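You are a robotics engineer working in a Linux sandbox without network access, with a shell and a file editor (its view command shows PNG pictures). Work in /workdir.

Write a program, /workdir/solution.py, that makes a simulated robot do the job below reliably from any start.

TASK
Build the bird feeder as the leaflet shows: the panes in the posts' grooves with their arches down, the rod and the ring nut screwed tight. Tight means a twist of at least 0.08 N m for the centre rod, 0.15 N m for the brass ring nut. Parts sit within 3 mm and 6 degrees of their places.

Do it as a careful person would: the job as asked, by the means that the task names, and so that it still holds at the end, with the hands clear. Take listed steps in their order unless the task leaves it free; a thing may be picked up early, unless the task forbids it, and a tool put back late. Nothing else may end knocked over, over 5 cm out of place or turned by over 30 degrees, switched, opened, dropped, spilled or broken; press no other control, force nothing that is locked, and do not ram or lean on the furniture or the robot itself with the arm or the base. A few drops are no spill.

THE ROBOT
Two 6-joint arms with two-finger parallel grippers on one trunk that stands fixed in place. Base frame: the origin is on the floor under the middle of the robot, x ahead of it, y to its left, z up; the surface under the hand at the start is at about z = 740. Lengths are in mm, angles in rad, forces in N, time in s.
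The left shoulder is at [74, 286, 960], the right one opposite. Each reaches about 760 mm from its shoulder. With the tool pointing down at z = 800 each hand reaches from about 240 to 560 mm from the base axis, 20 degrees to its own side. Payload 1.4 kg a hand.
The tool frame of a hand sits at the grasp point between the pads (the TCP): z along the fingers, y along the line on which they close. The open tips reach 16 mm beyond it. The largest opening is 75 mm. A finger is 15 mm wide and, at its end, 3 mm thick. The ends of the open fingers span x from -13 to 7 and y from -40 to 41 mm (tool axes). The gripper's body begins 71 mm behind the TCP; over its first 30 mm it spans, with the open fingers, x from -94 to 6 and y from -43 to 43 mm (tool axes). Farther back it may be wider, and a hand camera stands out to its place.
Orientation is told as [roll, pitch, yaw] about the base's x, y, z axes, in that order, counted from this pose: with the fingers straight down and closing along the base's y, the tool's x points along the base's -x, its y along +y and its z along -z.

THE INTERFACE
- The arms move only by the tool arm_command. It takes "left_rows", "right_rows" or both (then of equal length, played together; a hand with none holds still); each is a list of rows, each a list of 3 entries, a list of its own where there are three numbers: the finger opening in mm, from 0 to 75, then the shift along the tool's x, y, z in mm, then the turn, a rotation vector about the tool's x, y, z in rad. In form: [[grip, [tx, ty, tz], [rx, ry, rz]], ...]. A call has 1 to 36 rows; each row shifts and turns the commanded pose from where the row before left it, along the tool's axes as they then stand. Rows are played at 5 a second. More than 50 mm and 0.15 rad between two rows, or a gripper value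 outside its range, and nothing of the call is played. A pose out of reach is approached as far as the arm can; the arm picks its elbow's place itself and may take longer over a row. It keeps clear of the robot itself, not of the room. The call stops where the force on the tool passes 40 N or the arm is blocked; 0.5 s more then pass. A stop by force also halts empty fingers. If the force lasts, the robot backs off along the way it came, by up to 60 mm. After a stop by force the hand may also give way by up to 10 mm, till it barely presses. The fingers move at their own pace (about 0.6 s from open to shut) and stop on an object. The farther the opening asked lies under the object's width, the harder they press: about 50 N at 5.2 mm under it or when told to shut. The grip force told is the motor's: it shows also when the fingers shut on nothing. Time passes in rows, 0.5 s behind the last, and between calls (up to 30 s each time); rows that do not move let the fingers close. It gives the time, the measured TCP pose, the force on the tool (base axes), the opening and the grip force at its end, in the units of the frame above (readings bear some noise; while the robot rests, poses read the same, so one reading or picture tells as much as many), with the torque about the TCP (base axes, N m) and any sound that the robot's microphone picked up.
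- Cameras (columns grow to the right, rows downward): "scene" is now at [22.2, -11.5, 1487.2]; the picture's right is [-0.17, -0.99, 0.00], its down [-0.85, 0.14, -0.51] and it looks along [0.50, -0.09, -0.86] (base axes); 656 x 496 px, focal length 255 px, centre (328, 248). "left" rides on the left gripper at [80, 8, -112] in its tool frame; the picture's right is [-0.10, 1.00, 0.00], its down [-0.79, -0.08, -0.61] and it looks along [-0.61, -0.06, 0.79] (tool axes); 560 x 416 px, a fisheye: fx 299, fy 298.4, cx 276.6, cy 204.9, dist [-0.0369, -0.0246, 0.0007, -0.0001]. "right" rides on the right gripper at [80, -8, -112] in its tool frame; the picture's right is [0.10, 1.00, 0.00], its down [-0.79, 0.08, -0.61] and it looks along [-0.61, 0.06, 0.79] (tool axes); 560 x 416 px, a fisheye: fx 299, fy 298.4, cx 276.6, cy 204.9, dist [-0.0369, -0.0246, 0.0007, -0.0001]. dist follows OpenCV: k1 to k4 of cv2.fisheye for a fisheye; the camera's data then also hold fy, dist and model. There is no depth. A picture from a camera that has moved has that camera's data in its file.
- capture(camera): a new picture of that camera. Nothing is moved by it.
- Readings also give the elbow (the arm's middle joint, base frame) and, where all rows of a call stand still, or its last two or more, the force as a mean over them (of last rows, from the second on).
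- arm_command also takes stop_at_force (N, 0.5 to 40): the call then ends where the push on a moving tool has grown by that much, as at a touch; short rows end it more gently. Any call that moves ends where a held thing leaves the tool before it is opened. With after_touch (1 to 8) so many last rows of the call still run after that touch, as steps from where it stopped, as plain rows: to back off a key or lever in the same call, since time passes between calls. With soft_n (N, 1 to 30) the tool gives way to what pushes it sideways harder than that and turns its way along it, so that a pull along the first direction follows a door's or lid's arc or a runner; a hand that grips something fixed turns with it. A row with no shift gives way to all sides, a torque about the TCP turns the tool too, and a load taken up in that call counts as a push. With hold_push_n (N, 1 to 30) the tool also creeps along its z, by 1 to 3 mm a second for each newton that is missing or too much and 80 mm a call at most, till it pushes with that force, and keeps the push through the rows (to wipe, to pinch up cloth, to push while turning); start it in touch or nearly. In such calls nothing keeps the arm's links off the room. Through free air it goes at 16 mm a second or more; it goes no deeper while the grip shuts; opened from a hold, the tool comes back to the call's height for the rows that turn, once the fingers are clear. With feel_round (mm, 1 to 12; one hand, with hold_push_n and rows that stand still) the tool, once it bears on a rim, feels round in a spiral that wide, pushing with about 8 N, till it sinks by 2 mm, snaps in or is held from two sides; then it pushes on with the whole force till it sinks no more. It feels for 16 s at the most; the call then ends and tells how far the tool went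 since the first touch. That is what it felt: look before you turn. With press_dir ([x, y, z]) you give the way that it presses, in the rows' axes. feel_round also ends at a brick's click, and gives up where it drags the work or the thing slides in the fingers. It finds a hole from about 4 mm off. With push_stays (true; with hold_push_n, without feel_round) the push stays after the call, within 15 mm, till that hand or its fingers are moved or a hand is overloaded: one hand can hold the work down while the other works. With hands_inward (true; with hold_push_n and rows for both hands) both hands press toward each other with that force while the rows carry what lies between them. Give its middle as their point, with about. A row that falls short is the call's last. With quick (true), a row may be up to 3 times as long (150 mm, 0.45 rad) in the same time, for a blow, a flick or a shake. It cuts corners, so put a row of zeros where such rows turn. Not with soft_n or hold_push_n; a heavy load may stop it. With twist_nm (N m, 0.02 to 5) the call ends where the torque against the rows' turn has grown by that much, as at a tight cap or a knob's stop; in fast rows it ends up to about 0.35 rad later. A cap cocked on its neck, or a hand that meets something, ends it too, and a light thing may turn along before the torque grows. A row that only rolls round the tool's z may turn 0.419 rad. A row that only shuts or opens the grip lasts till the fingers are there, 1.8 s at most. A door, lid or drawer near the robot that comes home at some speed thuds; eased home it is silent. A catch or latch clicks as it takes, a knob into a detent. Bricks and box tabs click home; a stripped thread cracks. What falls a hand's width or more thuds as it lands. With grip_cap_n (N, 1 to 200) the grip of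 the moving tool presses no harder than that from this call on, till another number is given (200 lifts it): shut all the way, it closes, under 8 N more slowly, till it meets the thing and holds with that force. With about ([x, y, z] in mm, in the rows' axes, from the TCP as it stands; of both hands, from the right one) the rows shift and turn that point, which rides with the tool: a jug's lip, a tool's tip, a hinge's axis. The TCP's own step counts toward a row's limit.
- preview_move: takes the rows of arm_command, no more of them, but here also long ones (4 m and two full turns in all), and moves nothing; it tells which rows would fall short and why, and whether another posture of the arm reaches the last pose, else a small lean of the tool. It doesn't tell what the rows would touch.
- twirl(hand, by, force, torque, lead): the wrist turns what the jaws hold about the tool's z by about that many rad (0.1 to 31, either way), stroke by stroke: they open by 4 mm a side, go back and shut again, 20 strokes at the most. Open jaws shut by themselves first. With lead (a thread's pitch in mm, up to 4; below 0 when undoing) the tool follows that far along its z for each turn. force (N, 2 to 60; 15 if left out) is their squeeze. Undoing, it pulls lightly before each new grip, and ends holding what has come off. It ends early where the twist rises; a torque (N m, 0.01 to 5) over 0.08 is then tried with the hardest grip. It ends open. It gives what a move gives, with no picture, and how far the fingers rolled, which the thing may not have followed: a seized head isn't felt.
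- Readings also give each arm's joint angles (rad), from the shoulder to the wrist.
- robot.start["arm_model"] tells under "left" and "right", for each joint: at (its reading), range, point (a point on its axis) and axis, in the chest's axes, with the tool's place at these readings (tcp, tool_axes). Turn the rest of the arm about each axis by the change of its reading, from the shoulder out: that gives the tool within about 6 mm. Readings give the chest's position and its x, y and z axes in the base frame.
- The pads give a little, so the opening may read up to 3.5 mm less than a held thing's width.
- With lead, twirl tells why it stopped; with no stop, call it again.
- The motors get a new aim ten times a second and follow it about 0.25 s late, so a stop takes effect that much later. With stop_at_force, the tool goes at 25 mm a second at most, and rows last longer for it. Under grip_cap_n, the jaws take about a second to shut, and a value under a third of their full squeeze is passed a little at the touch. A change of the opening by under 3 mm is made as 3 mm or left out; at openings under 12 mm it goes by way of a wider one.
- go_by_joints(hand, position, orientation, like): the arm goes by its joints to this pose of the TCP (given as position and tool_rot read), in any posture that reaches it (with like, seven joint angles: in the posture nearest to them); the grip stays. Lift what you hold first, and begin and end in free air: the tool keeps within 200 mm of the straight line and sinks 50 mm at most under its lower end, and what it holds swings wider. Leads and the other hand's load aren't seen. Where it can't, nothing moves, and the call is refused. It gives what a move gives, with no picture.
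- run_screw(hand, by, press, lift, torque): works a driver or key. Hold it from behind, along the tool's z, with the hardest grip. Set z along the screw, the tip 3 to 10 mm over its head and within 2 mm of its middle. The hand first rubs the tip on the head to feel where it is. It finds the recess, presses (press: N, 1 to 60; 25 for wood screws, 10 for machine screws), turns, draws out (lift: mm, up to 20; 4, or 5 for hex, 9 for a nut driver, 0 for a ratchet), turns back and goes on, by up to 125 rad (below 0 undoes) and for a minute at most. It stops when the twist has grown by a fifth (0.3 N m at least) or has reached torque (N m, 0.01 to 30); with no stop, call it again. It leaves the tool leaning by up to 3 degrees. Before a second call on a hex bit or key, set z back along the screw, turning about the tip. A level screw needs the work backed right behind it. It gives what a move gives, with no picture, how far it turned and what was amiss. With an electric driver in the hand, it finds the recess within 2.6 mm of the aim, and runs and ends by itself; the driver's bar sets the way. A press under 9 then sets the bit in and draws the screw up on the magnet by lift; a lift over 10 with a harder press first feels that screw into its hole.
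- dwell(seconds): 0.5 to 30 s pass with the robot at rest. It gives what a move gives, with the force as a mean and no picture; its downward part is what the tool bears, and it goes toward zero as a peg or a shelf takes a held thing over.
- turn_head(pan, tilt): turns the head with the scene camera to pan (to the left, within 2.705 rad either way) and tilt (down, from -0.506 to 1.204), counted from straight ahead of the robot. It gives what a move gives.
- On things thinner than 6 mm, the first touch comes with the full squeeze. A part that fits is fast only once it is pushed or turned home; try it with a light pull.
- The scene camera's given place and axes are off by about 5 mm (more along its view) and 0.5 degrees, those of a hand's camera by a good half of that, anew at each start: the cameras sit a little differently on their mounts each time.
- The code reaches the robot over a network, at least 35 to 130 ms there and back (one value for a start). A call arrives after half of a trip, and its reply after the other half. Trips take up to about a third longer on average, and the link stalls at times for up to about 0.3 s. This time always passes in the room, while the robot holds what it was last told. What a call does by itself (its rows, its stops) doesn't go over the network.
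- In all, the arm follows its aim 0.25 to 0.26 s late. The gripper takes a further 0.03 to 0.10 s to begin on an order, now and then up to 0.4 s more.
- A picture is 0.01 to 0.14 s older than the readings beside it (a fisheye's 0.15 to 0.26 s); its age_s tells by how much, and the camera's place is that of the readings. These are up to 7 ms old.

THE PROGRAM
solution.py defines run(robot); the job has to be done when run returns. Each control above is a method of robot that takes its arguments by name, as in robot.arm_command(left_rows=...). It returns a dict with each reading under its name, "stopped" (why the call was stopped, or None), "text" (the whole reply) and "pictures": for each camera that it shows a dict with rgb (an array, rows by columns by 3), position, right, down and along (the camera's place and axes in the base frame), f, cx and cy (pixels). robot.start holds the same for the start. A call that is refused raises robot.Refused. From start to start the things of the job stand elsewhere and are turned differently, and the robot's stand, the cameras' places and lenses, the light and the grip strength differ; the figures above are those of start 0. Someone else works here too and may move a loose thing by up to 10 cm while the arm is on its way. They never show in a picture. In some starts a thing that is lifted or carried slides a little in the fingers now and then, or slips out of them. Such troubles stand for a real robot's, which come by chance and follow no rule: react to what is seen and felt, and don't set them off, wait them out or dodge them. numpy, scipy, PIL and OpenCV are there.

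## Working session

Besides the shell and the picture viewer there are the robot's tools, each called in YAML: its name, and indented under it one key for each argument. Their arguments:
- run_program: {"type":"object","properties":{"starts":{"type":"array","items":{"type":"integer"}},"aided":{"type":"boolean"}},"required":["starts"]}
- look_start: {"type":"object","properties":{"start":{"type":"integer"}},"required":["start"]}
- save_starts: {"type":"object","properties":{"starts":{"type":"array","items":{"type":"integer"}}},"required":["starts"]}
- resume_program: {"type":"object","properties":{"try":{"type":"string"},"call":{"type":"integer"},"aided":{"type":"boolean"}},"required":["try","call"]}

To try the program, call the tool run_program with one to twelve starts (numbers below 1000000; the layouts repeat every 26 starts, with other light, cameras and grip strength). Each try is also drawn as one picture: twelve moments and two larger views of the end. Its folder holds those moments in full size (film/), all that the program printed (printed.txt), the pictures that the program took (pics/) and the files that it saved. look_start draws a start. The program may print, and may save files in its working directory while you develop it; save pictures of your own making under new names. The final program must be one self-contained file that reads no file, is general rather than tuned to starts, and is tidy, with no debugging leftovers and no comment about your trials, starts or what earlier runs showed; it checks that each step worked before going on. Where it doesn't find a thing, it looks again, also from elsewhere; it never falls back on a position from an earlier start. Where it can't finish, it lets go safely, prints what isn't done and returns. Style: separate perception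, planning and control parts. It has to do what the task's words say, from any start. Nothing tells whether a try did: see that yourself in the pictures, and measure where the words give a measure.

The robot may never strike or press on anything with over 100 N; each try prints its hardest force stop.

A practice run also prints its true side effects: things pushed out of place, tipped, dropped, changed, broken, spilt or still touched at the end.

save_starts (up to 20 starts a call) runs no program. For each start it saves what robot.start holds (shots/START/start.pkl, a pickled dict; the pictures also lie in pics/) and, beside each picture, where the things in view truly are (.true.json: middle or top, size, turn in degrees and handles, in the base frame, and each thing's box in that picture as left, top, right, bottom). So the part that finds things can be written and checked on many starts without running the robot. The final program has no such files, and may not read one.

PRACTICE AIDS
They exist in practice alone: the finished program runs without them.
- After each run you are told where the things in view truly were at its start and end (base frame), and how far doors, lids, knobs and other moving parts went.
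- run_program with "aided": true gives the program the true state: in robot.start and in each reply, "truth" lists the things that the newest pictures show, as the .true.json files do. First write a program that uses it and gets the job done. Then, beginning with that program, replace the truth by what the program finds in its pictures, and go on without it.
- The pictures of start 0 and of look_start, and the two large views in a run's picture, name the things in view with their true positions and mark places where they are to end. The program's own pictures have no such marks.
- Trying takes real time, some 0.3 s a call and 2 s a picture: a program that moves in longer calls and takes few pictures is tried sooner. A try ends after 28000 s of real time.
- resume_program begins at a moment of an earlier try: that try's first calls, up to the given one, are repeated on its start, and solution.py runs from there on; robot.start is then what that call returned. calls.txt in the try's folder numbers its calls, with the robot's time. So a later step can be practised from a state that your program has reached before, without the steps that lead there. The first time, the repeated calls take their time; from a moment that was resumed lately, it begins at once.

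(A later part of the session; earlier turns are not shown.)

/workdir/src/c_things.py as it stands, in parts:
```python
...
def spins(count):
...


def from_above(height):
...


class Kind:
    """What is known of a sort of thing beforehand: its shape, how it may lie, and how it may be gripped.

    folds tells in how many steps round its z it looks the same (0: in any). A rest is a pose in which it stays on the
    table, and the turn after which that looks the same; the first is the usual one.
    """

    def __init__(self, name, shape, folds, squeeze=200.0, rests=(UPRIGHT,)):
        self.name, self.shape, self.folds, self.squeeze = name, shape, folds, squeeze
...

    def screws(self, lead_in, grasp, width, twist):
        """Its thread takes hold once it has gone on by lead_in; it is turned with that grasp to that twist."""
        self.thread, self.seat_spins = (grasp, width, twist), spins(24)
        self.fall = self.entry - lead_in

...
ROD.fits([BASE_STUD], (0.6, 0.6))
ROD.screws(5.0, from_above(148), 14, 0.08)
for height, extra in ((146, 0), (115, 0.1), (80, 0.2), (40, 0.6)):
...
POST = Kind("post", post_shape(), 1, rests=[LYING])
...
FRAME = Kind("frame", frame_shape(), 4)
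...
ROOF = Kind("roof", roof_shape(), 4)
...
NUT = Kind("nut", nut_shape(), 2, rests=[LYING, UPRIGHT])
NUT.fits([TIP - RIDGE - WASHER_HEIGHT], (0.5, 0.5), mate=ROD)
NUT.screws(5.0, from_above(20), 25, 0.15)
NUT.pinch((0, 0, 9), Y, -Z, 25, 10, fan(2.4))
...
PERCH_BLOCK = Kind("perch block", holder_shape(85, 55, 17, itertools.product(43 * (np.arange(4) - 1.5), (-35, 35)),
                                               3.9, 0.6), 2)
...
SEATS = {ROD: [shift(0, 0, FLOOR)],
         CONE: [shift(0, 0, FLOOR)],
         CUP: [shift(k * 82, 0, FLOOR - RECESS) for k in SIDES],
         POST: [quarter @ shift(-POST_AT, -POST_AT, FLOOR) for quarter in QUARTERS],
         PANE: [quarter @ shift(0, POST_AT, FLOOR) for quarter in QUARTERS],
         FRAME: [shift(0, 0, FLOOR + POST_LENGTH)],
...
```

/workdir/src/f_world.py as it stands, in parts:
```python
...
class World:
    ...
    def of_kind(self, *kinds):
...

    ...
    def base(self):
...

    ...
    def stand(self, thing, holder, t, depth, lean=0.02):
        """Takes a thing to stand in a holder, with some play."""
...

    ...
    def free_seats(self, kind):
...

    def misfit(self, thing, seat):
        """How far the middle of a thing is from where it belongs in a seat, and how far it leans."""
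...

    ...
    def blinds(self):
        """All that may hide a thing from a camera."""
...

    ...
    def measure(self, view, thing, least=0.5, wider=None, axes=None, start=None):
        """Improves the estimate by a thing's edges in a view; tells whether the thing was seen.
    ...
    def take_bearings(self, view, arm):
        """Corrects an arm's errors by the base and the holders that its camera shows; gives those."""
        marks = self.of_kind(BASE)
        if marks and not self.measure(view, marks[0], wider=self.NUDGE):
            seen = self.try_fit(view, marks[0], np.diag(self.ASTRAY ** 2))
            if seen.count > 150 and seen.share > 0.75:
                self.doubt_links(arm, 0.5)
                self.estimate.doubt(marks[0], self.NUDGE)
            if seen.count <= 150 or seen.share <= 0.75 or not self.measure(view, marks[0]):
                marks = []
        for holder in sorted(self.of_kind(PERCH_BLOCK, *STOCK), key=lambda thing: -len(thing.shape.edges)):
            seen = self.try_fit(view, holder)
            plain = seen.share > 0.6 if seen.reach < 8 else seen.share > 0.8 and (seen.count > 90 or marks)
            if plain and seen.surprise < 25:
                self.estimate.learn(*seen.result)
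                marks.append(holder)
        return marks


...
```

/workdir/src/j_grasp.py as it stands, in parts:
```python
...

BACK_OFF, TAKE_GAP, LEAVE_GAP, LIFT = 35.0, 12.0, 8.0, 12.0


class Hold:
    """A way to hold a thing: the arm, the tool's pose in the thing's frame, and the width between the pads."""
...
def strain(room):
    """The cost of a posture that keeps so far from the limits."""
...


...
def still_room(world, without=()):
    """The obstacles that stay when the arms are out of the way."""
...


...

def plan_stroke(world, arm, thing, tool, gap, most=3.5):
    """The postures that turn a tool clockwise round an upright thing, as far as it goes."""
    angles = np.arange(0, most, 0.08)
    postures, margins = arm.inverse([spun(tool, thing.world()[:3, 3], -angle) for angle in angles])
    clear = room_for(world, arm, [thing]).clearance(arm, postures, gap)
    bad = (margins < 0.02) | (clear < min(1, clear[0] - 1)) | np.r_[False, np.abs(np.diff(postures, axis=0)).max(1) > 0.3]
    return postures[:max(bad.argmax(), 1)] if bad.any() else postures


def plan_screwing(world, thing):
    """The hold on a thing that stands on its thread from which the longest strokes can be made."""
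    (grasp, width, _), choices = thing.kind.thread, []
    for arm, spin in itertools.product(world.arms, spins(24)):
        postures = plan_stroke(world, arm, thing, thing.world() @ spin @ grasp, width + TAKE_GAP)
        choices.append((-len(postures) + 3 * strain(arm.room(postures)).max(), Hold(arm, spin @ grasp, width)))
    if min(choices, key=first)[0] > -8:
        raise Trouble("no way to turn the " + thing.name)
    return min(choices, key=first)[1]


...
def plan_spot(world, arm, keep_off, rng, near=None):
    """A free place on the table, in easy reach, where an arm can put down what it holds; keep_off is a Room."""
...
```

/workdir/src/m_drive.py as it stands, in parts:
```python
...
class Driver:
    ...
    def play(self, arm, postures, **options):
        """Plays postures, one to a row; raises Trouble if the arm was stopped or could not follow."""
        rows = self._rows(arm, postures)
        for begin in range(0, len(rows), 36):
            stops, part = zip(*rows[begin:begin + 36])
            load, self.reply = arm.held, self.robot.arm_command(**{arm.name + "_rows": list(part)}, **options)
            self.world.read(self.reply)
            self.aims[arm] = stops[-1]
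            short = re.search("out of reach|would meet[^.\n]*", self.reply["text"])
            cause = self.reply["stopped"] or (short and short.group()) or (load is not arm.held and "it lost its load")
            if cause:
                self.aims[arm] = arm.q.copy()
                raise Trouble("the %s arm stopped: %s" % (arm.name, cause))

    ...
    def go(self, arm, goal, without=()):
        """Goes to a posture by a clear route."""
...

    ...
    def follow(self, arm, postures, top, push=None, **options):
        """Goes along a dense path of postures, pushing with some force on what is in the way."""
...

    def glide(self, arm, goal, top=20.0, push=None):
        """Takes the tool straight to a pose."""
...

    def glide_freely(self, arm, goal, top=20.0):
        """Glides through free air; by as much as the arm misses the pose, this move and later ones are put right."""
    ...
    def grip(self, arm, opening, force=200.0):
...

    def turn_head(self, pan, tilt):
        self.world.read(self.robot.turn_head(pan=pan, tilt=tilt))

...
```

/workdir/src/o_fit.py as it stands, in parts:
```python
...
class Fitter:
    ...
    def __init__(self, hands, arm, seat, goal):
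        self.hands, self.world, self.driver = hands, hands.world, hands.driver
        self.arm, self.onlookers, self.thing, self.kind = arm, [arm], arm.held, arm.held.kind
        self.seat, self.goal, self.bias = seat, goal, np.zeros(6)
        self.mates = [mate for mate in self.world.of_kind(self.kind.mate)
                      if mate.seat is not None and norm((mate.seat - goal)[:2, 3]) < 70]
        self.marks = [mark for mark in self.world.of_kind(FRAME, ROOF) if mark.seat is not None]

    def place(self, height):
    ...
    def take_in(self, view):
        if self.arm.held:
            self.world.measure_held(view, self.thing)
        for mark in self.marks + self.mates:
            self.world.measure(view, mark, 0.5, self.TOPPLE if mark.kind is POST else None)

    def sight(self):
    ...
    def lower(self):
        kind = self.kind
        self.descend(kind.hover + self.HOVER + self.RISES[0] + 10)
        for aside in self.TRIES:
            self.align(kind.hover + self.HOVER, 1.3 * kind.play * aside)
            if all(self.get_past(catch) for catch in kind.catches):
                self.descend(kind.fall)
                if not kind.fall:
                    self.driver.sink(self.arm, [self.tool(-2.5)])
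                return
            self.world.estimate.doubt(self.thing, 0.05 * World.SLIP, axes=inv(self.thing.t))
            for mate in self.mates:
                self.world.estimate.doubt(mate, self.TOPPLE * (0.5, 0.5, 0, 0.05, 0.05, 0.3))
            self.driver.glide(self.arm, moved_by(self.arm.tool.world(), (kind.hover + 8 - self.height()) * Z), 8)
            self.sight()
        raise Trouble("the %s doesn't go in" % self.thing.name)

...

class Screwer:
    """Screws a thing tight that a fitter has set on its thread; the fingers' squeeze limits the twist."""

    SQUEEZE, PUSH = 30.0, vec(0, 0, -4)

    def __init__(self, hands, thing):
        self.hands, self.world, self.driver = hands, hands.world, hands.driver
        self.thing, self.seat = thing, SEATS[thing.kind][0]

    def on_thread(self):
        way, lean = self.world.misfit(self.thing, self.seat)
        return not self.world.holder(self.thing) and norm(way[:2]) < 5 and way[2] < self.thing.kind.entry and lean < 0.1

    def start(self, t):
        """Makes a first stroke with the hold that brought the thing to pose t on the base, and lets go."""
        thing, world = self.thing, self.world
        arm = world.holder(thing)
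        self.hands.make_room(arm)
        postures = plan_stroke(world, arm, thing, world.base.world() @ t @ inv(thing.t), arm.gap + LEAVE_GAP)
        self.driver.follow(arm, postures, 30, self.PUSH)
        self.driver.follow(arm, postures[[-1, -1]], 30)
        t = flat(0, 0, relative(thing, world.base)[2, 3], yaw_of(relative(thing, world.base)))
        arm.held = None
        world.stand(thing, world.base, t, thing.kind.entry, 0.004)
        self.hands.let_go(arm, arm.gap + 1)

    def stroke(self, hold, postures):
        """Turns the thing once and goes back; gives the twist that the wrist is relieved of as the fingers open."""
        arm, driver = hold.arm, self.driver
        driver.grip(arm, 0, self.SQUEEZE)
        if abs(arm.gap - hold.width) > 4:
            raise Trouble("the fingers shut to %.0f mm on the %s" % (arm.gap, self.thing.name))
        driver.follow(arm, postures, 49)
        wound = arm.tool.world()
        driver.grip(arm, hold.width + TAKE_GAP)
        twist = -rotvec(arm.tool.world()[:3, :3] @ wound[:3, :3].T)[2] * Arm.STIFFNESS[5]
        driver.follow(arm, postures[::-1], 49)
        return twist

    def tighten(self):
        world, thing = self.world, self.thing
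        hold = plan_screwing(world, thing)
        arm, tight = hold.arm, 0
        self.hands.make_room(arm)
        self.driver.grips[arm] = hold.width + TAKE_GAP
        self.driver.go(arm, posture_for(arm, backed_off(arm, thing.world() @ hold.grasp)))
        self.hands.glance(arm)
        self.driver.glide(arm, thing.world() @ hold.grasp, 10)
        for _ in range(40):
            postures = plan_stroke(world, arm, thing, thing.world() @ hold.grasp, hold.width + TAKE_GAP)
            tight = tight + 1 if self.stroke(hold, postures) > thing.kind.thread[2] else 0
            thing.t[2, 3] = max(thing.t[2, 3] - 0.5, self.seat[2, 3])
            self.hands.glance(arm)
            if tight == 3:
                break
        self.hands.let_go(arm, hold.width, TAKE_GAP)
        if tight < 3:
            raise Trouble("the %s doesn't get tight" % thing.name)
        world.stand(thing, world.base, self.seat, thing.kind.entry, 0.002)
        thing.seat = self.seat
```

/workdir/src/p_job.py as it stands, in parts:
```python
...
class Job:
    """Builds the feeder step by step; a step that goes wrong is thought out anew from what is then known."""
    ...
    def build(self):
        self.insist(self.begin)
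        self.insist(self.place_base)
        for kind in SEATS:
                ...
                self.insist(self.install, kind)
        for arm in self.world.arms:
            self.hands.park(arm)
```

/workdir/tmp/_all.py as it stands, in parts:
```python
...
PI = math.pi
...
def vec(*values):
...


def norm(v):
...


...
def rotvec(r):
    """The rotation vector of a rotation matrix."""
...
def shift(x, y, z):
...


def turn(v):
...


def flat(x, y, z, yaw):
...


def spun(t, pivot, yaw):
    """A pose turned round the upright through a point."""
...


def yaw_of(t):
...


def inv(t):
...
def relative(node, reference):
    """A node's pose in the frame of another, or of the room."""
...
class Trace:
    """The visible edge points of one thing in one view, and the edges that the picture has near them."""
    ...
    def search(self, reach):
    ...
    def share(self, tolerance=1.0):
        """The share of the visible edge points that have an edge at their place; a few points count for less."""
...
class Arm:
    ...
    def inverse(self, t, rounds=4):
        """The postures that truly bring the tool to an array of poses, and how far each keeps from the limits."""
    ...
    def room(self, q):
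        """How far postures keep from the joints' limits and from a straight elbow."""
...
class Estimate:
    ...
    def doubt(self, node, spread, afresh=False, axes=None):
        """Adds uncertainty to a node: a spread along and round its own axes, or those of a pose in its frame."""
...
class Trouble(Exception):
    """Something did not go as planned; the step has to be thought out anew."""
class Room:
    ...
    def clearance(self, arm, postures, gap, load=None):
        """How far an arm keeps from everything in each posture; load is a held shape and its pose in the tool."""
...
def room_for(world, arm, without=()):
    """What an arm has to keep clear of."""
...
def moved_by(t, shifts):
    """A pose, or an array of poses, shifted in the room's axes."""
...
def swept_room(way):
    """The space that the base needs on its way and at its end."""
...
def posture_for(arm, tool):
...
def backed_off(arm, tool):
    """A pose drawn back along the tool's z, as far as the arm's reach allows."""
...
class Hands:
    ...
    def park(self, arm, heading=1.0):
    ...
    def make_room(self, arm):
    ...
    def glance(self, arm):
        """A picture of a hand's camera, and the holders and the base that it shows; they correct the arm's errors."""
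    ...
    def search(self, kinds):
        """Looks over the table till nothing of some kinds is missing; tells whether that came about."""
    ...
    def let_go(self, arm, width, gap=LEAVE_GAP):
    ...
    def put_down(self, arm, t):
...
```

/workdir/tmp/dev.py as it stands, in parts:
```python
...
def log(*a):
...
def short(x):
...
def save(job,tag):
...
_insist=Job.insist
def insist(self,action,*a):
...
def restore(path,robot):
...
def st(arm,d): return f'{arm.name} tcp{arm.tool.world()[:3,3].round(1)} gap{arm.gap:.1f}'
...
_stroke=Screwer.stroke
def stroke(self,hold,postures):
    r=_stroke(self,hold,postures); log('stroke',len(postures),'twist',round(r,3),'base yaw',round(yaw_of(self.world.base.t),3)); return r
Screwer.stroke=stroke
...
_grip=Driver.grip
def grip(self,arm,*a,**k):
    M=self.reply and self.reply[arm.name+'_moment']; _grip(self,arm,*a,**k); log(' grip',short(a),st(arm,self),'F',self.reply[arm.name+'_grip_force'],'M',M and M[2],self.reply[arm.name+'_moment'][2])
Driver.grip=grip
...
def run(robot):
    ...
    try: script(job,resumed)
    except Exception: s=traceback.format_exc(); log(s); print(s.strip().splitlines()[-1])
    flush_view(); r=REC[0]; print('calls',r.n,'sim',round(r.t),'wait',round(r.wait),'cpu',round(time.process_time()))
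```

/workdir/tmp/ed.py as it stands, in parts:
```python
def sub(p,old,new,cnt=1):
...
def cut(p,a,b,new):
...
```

View /workdir/tmp/o.png

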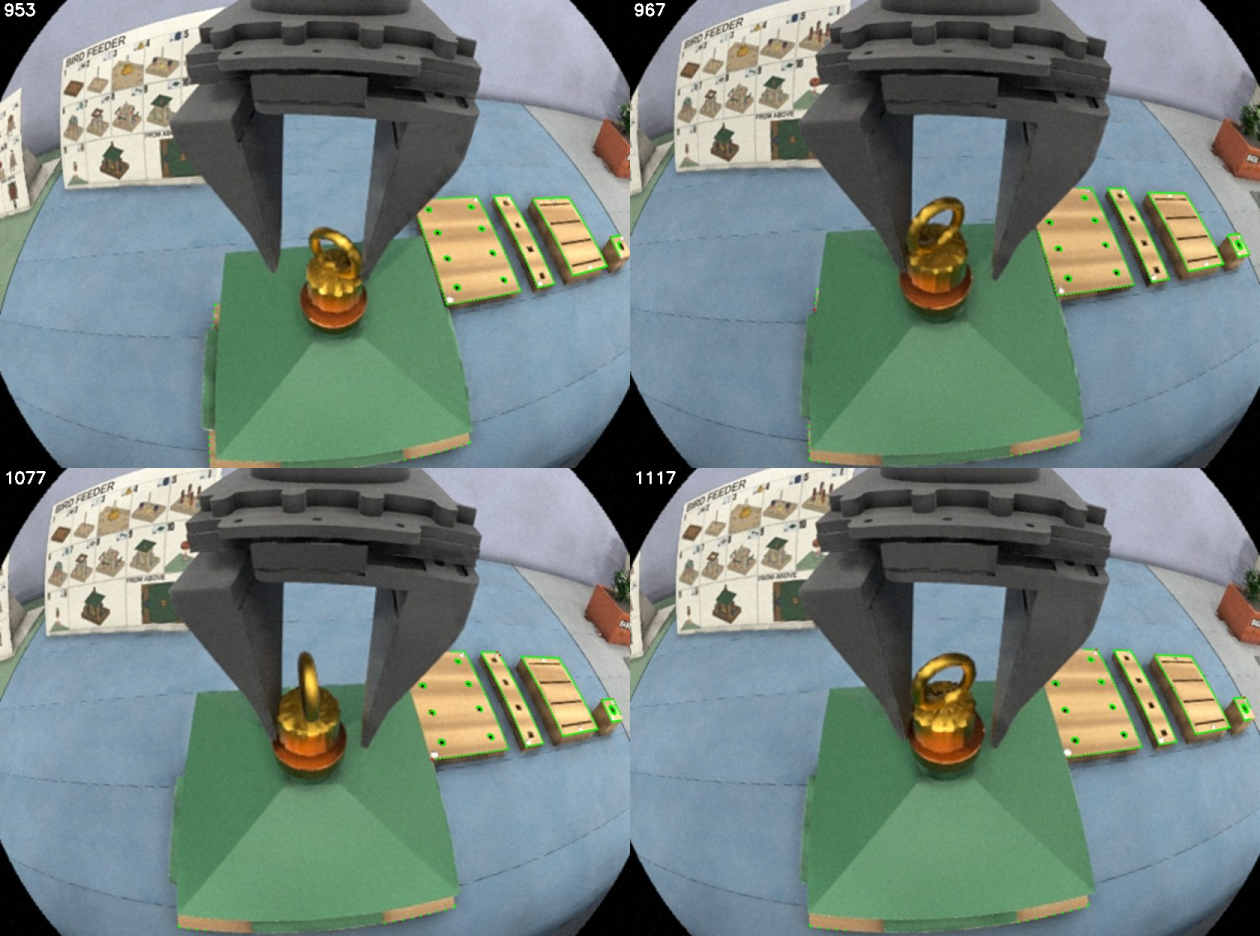

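```bash
cd /workdir/tmp; cat > e.py <<'E'
from ed import *
sub('src/j_grasp.py','''def plan_stroke(world, arm, thing, tool, gap, most=3.5):
    """The postures that turn a tool clockwise round an upright thing, as far as it goes."""
    angles = np.arange(0, most, 0.08)''','''def plan_stroke(room, arm, thing, tool, gap):
    """The postures that turn a tool clockwise round an upright thing, as far as it goes."""
    angles = np.arange(0, 3.5, STROKE_STEP)''')
sub('src/j_grasp.py','clear = room_for(world, arm, [thing]).clearance(arm, postures, gap)','clear = room.clearance(arm, postures, gap)')
sub('src/j_grasp.py','BACK_OFF, TAKE_GAP, LEAVE_GAP, LIFT = 35.0, 12.0, 8.0, 12.0\n','BACK_OFF, TAKE_GAP, LEAVE_GAP, TURN_GAP, LIFT = 35.0, 12.0, 8.0, 22.0, 12.0\nSTROKE_STEP = 0.08\n')
cut('src/j_grasp.py','    (grasp, width, _), choices = thing.kind.thread, []','    if min(choices','''    thread, room, choices = thing.kind.thread, still_room(world, [thing]), []
    for arm, spin in itertools.product(world.arms, spins(24)):
        tool = thing.world() @ spin @ thread.grasp
        postures = plan_stroke(room, arm, thing, tool, thread.width + TURN_GAP)
        cost = 3 * strain(arm.room(postures)).max() + 5 * (arm.inverse(tool @ shift(0, 0, -BACK_OFF))[1] < 0.01)
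        choices.append((cost - len(postures), Hold(arm, spin @ thread.grasp, thread.width)))
''')
sub('src/c_things.py','''    def screws(self, lead_in, grasp, width, twist):
        """Its thread takes hold once it has gone on by lead_in; it is turned with that grasp to that twist."""
        self.thread, self.seat_spins = (grasp, width, twist), spins(24)
''','''    def screws(self, lead_in, thread):
        """Its thread takes hold once it has gone on by lead_in."""
        self.thread, self.seat_spins = thread, spins(24)
''')
sub('src/c_things.py','''class Kind:''','''# How a thing is turned: with which grasp and squeeze, and to which twist (N m).
Thread = collections.namedtuple("Thread", "grasp width squeeze twist")


class Kind:''')
sub('src/c_things.py','ROD.screws(5.0, from_above(148), 14, 0.08)','ROD.screws(5.0, Thread(from_above(148), 14, 30.0, 0.08))')
sub('src/c_things.py','NUT.screws(5.0, from_above(20), 25, 0.15)','NUT.screws(5.0, Thread(from_above(22.5), 25, 200.0, 0.15))')
sub('src/f_world.py','''        for holder in sorted(self.of_kind(PERCH_BLOCK''','''        marks += [thing for thing in self.of_kind(FRAME, ROOF) if thing.seat is not None and self.measure(view, thing, 0.6)]
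        for holder in sorted(self.of_kind(PERCH_BLOCK''')
sub('src/f_world.py','"""Corrects an arm\'s errors by the base and the holders that its camera shows; gives those."""','"""Corrects an arm\'s errors by the firm things that its camera shows; gives those."""')
sub('src/o_fit.py','''        self.marks = [mark for mark in self.world.of_kind(FRAME, ROOF) if mark.seat is not None]
''','')
sub('src/o_fit.py','''        for mark in self.marks + self.mates:
            self.world.measure(view, mark, 0.5, self.TOPPLE if mark.kind is POST else None)
''','''        for mate in self.mates:
            self.world.measure(view, mate, 0.5, self.TOPPLE if mate.kind is POST else None)
''')
cut('src/o_fit.py','class Screwer:',None,'''class Screwer:
    """Screws a thing tight that a fitter has set on its thread; the fingers' squeeze limits the twist."""

    PITCH, PUSH = 1.1, vec(0, 0, -4)

    def __init__(self, hands, thing):
        self.hands, self.world, self.driver = hands, hands.world, hands.driver
        self.thing, self.thread, self.seat = thing, thing.kind.thread, SEATS[thing.kind][0]

    def on_thread(self):
        way, lean = self.world.misfit(self.thing, self.seat)
        return not self.world.holder(self.thing) and norm(way[:2]) < 5 and way[2] < self.thing.kind.entry and lean < 0.1

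    def start(self, t):
        """Makes a first stroke with the hold that brought the thing to pose t on the base, and lets go."""
        thing, world = self.thing, self.world
        arm = world.holder(thing)
        self.hands.make_room(arm)
        tool = world.base.world() @ t @ inv(thing.t)
        postures = plan_stroke(room_for(world, arm), arm, thing, tool, arm.gap + LEAVE_GAP)
        self.driver.follow(arm, postures, 30, self.PUSH)
        self.driver.follow(arm, postures[[-1, -1]], 30)
        t = relative(thing, world.base)
        arm.held = None
        world.stand(thing, world.base, flat(0, 0, t[2, 3], yaw_of(t)), thing.kind.entry, 0.004)
        self.hands.let_go(arm, arm.gap + 1, TAKE_GAP)

    def centre(self, hold):
        """Sets the open fingers round the thing, after a look at it."""
        arm, thing = hold.arm, self.thing
        self.world.measure(self.hands.glance(arm)[0], thing)
        tool = moved_by(self.world.base.world() @ hold.grasp, (thing.t[2, 3] * Z))
        if norm((arm.tool.world() - tool)[:3, 3]) > 2:
            self.driver.glide_freely(arm, tool, 10)
        return tool

    def stroke(self, hold, postures):
        """Turns the thing once and goes back; gives the twist that the wrist is relieved of as the fingers open."""
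        arm, driver = hold.arm, self.driver
        driver.grip(arm, 0, self.thread.squeeze)
        if abs(arm.gap - hold.width) > 4:
            self.hands.let_go(arm, hold.width, TURN_GAP)
            raise Trouble("the fingers shut to %.0f mm on the %s" % (arm.gap, self.thing.name))
        driver.follow(arm, postures, 49)
        wound = driver.twist(arm)
        driver.grip(arm, hold.width + TURN_GAP)
        twist = wound - driver.twist(arm)
        driver.follow(arm, postures[::-1], 49)
        return twist

    def tighten(self):
        world, thing = self.world, self.thing
        hold = plan_screwing(world, thing)
        hold.grasp = turn(Z * yaw_of(thing.t)) @ hold.grasp
        arm, twists = hold.arm, []
        self.hands.make_room(arm)
        self.driver.grips[arm] = hold.width + TURN_GAP
        self.driver.go(arm, posture_for(arm, backed_off(arm, world.base.world() @ shift(*thing.t[:3, 3]) @ hold.grasp)))
        while len(twists) < 4 or np.mean(twists[-4:]) < self.thread.twist or thing.t[2, 3] > self.seat[2, 3] + 1:
            if len(twists) == 24:
                self.hands.let_go(arm, hold.width, TURN_GAP)
                raise Trouble("the %s doesn't get tight" % thing.name)
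            postures = plan_stroke(room_for(world, arm, [thing]), arm, thing, self.centre(hold), hold.width + TURN_GAP)
            twists.append(self.stroke(hold, postures))
            angle = STROKE_STEP * (len(postures) - 1)
            height = max(thing.t[2, 3] - self.PITCH * angle / (2 * PI), self.seat[2, 3])
            thing.t = flat(*thing.t[:2, 3], height, yaw_of(thing.t) - angle)
            world.estimate.doubt(thing, (0, 0, 0.3, 0, 0, 0.2))
        self.hands.let_go(arm, hold.width, TURN_GAP)
        thing.seat = self.seat
''')
sub('src/m_drive.py','''    def turn_head(''','''    def twist(self, arm):
        """The torque that works against a hand that turns clockwise, as seen from above."""
        return self.reply[arm.name + "_moment"][2]

    def turn_head(''')
sub('src/m_drive.py','''            load, self.reply = arm.held, self.robot.arm_command(**{arm.name + "_rows": list(part)}, **options)
''','''            try:
                load, self.reply = arm.held, self.robot.arm_command(**{arm.name + "_rows": list(part)}, **options)
            except self.robot.Refused as refusal:
                raise Trouble("a move was refused: %s" % refusal) from refusal
''')
sub('src/p_job.py','''        for arm in self.world.arms:
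            self.hands.park(arm)
''','''
    def clear_hands(self):
        """Puts down what is still held, and takes the hands away from the work."""
        for arm in self.world.arms:
            if arm.held:
                self.hands.put_down(arm, plan_spot(self.world, arm, swept_room(self.world.base.t[None]), self.rng))
            self.hands.park(arm)

    def undone(self):
        return ["%d x %s" % (len(self.world.free_seats(kind)), kind.name) for kind in SEATS if self.world.free_seats(kind)]


def run(robot):
    job = Job(robot)
    try:
        job.build()
    except Trouble as trouble:
        print("Stopped: %s. Not built in: %s." % (trouble, ", ".join(job.undone())))
    else:
        print("The bird feeder is built.")
    try:
        job.insist(job.clear_hands)
    except Trouble as trouble:
        print("The hands could not be taken clear:", trouble)
''')
sub('tmp/dev.py','''    r=_stroke(self,hold,postures); log('stroke',len(postures),'twist',round(r,3),'base yaw',round(yaw_of(self.world.base.t),3)); return r''',
'''    r=_stroke(self,hold,postures); log('stroke',len(postures),'twist',round(r,3),'base yaw',round(yaw_of(self.world.base.t),3),'z',round(self.thing.t[2,3]-self.seat[2,3],1)); return r''')
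sub('tmp/dev.py','''    M=self.reply and self.reply[arm.name+'_moment']; _grip(self,arm,*a,**k); log(' grip',short(a),st(arm,self),'F',self.reply[arm.name+'_grip_force'],'M',M and M[2],self.reply[arm.name+'_moment'][2])''',
'''    M=self.reply and self.reply[arm.name+'_moment']; w=arm.tool.world(); _grip(self,arm,*a,**k); log(' grip',short(a),st(arm,self),'F',self.reply[arm.name+'_grip_force'],'M',M and M[2],self.reply[arm.name+'_moment'][2],'spring',round(-rotvec(arm.tool.world()[:3,:3]@w[:3,:3].T)[2]*10,2))''')
sub('tmp/dev.py','''    except Exception: s=traceback.format_exc(); log(s); print(s.strip().splitlines()[-1])
''','''    except Exception:
        s=traceback.format_exc(); log(s); print(s.strip().splitlines()[-1],job.undone()[:1])
        try: save(job,'failed')
        except Exception: pass
    try: _insist(job,job.clear_hands)
    except Exception: s=traceback.format_exc(); log(s); print('clear:',s.strip().splitlines()[-1])
''')
E
python3 e.py; cat > x6.py <<'E'
def script(job,resumed):
    Job.TRIES=4
    if not resumed: return job.build()
    W,D,H=job.world,job.driver,job.hands
    try: job.insist(job.install,NUT)
    except Trouble as e: log('GAVE UP',e); save(job,'x')
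    nut=W.of_kind(NUT)[0]
    hold=plan_screwing(W,nut); arm=hold.arm; H.make_room(arm)
    D.grips[arm]=45.
    D.go(arm,posture_for(arm,backed_off(arm,nut.world()@hold.grasp)))
    def ring():
        view=H.glance(arm)[0]; t0=nut.t.copy(); best=[]
        for a in np.arange(0,PI,.15):
            nut.t=t0@turn(Z*a); tr=Trace(view,nut,W.blinds()); tr.search(2); best.append((tr.share(1.5),a))
        nut.t=t0@turn(Z*max(best)[1]); W.estimate.doubt(nut,(0,0,0,0,0,.1)); W.measure(view,nut); log('ring yaw',round(yaw_of(nut.world())%PI,2),max(best)[0])
    ring()
    tool=nut.world()@turn(Z*yaw_of(inv(nut.world())@arm.tool.world()@inv(NUT.thread.grasp)))@NUT.thread.grasp
    D.glide_freely(arm,tool,10)
    def steps(tool,n,da):
        for i in range(1,n+1):
            goal=spun(tool,nut.world()[:3,3],-da*i); D.follow(arm,np.array([arm.inverse(spun(goal,nut.world()[:3,3],da))[0],arm.inverse(goal)[0]]),30)
            r=D.reply; log('step',i,'lag',round(rotvec(arm.tool.world()[:3,:3]@goal[:3,:3].T)[2],3),'M',r[arm.name+'_moment'][2],'F',r[arm.name+'_force'],'gap',arm.gap,[l for l in r['text'].split('\n') if 'sound' in l])
            if r[arm.name+'_moment'][2]>.9: break
    D.grip(arm,0,200); steps(tool,8,.1); D.grip(arm,45); D.glide(arm,tool); ring()
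    tools=[nut.world()@turn(Z*a)@from_above(33) for a in (0,PI)]
    tool=min(tools,key=lambda t:abs(rotvec(t[:3,:3]@tool[:3,:3].T)[2]+.8))
    D.glide(arm,tool); D.grip(arm,0,200); steps(tool,22,.04); D.grip(arm,45); ring(); H.let_go(arm,25,20)
E
cd ..; python3 build.py tmp/rec.py tmp/dev.py tmp/x6.py; echo "023_start0 909" > tmp/resume.txt; cd tmp; python3 - <<'E'
from cp import *
job=restore('023_start0/cp0909.pkl'); W=job.world
nut=W.of_kind(NUT)[0]; W.stand(nut,W.base,shift(0,0,206),11,.004)
h=plan_screwing(W,nut); print(h.arm.name,len(plan_stroke(still_room(W,[nut]),h.arm,nut,nut.world()@h.grasp,47)), h.arm.inverse(nut.world()@h.grasp@shift(0,0,-35)))
E
free -m
```

```text
left 44 (array([0.672, 0.365, 1.291, 1.508, 1.548, 1.965]), np.float64(0.027891679909239242))
               total        used        free      shared  buff/cache   available
Mem:            3984         356        3546          13         305        3628
Swap:              0           0           0
```

resume_program:
  try: "023_start0"
  call: 909

```text
start 0: the program ran to its end; ended at 2005 s after 125 calls; force stops 0; side effects: none; picture: runs/024_start0/film.png
truly, at the start (base frame, mm): feeder base middle [517.0, 55.0, 759.0], turned -100.0 degrees; seed cone middle [285.0, -484.0, 759.0], turned 143.0 degrees; grooved post middle [416.0, -266.0, 806.0], turned 90.0 degrees; feeder pane middle [414.0, -364.0, 793.0], turned -90.0 degrees; green perch middle [686.0, -289.0, 745.0], turned 102.0 degrees; grooved post middle [462.0, -266.0, 806.0], turned 90.0 degrees; feeder pane middle [454.0, -364.0, 793.0], turned -90.0 degrees; green perch middle [231.0, -294.0, 745.0], turned 18.0 degrees; grooved post middle [508.0, -266.0, 806.0], turned 90.0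 degrees; feeder pane middle [494.0, -364.0, 793.0], turned -90.0 degrees; green perch middle [690.0, -180.0, 745.0], turned 140.0 degrees; grooved post middle [554.0, -266.0, 806.0], turned 90.0 degrees; feeder pane middle [534.0, -364.0, 793.0], turned -90.0 degrees; green perch middle [294.0, -57.0, 745.0], turned -169.0 degrees; top frame middle [324.0, 230.0, 746.0], turned 100.0 degrees; blue water cup middle [692.0, 36.0, 757.0], turned -84.0 degrees
truly, at the end (base frame, mm): feeder base middle [331.0, 35.0, 759.0], turned -93.0 degrees; feeder pane middle [287.0, 38.0, 814.0], turned 87.0 degrees; green perch middle [325.0, -78.0, 786.0], turned 176.0 degrees; green perch middle [337.0, 148.0, 786.0], turned -3.0 degrees; green perch middle [249.0, 40.0, 786.0], turned -93.0 degrees; blue water cup middle [327.0, -47.0, 770.0], turned -171.0 degrees; feeder roof middle [331.0, 34.0, 901.0], turned -94.0 degrees; copper washer middle [331.0, 34.0, 936.0], turned 7.0 degrees; brass ring nut middle [332.0, 35.0, 963.0], turned 105.0 degrees; press block middle [345.0, 838.0, 752.0], turned 0.0 degrees
<run_path>.Trouble: out of the left arm's reach []
calls 1034 sim 2005 wait 994 cpu 13
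```

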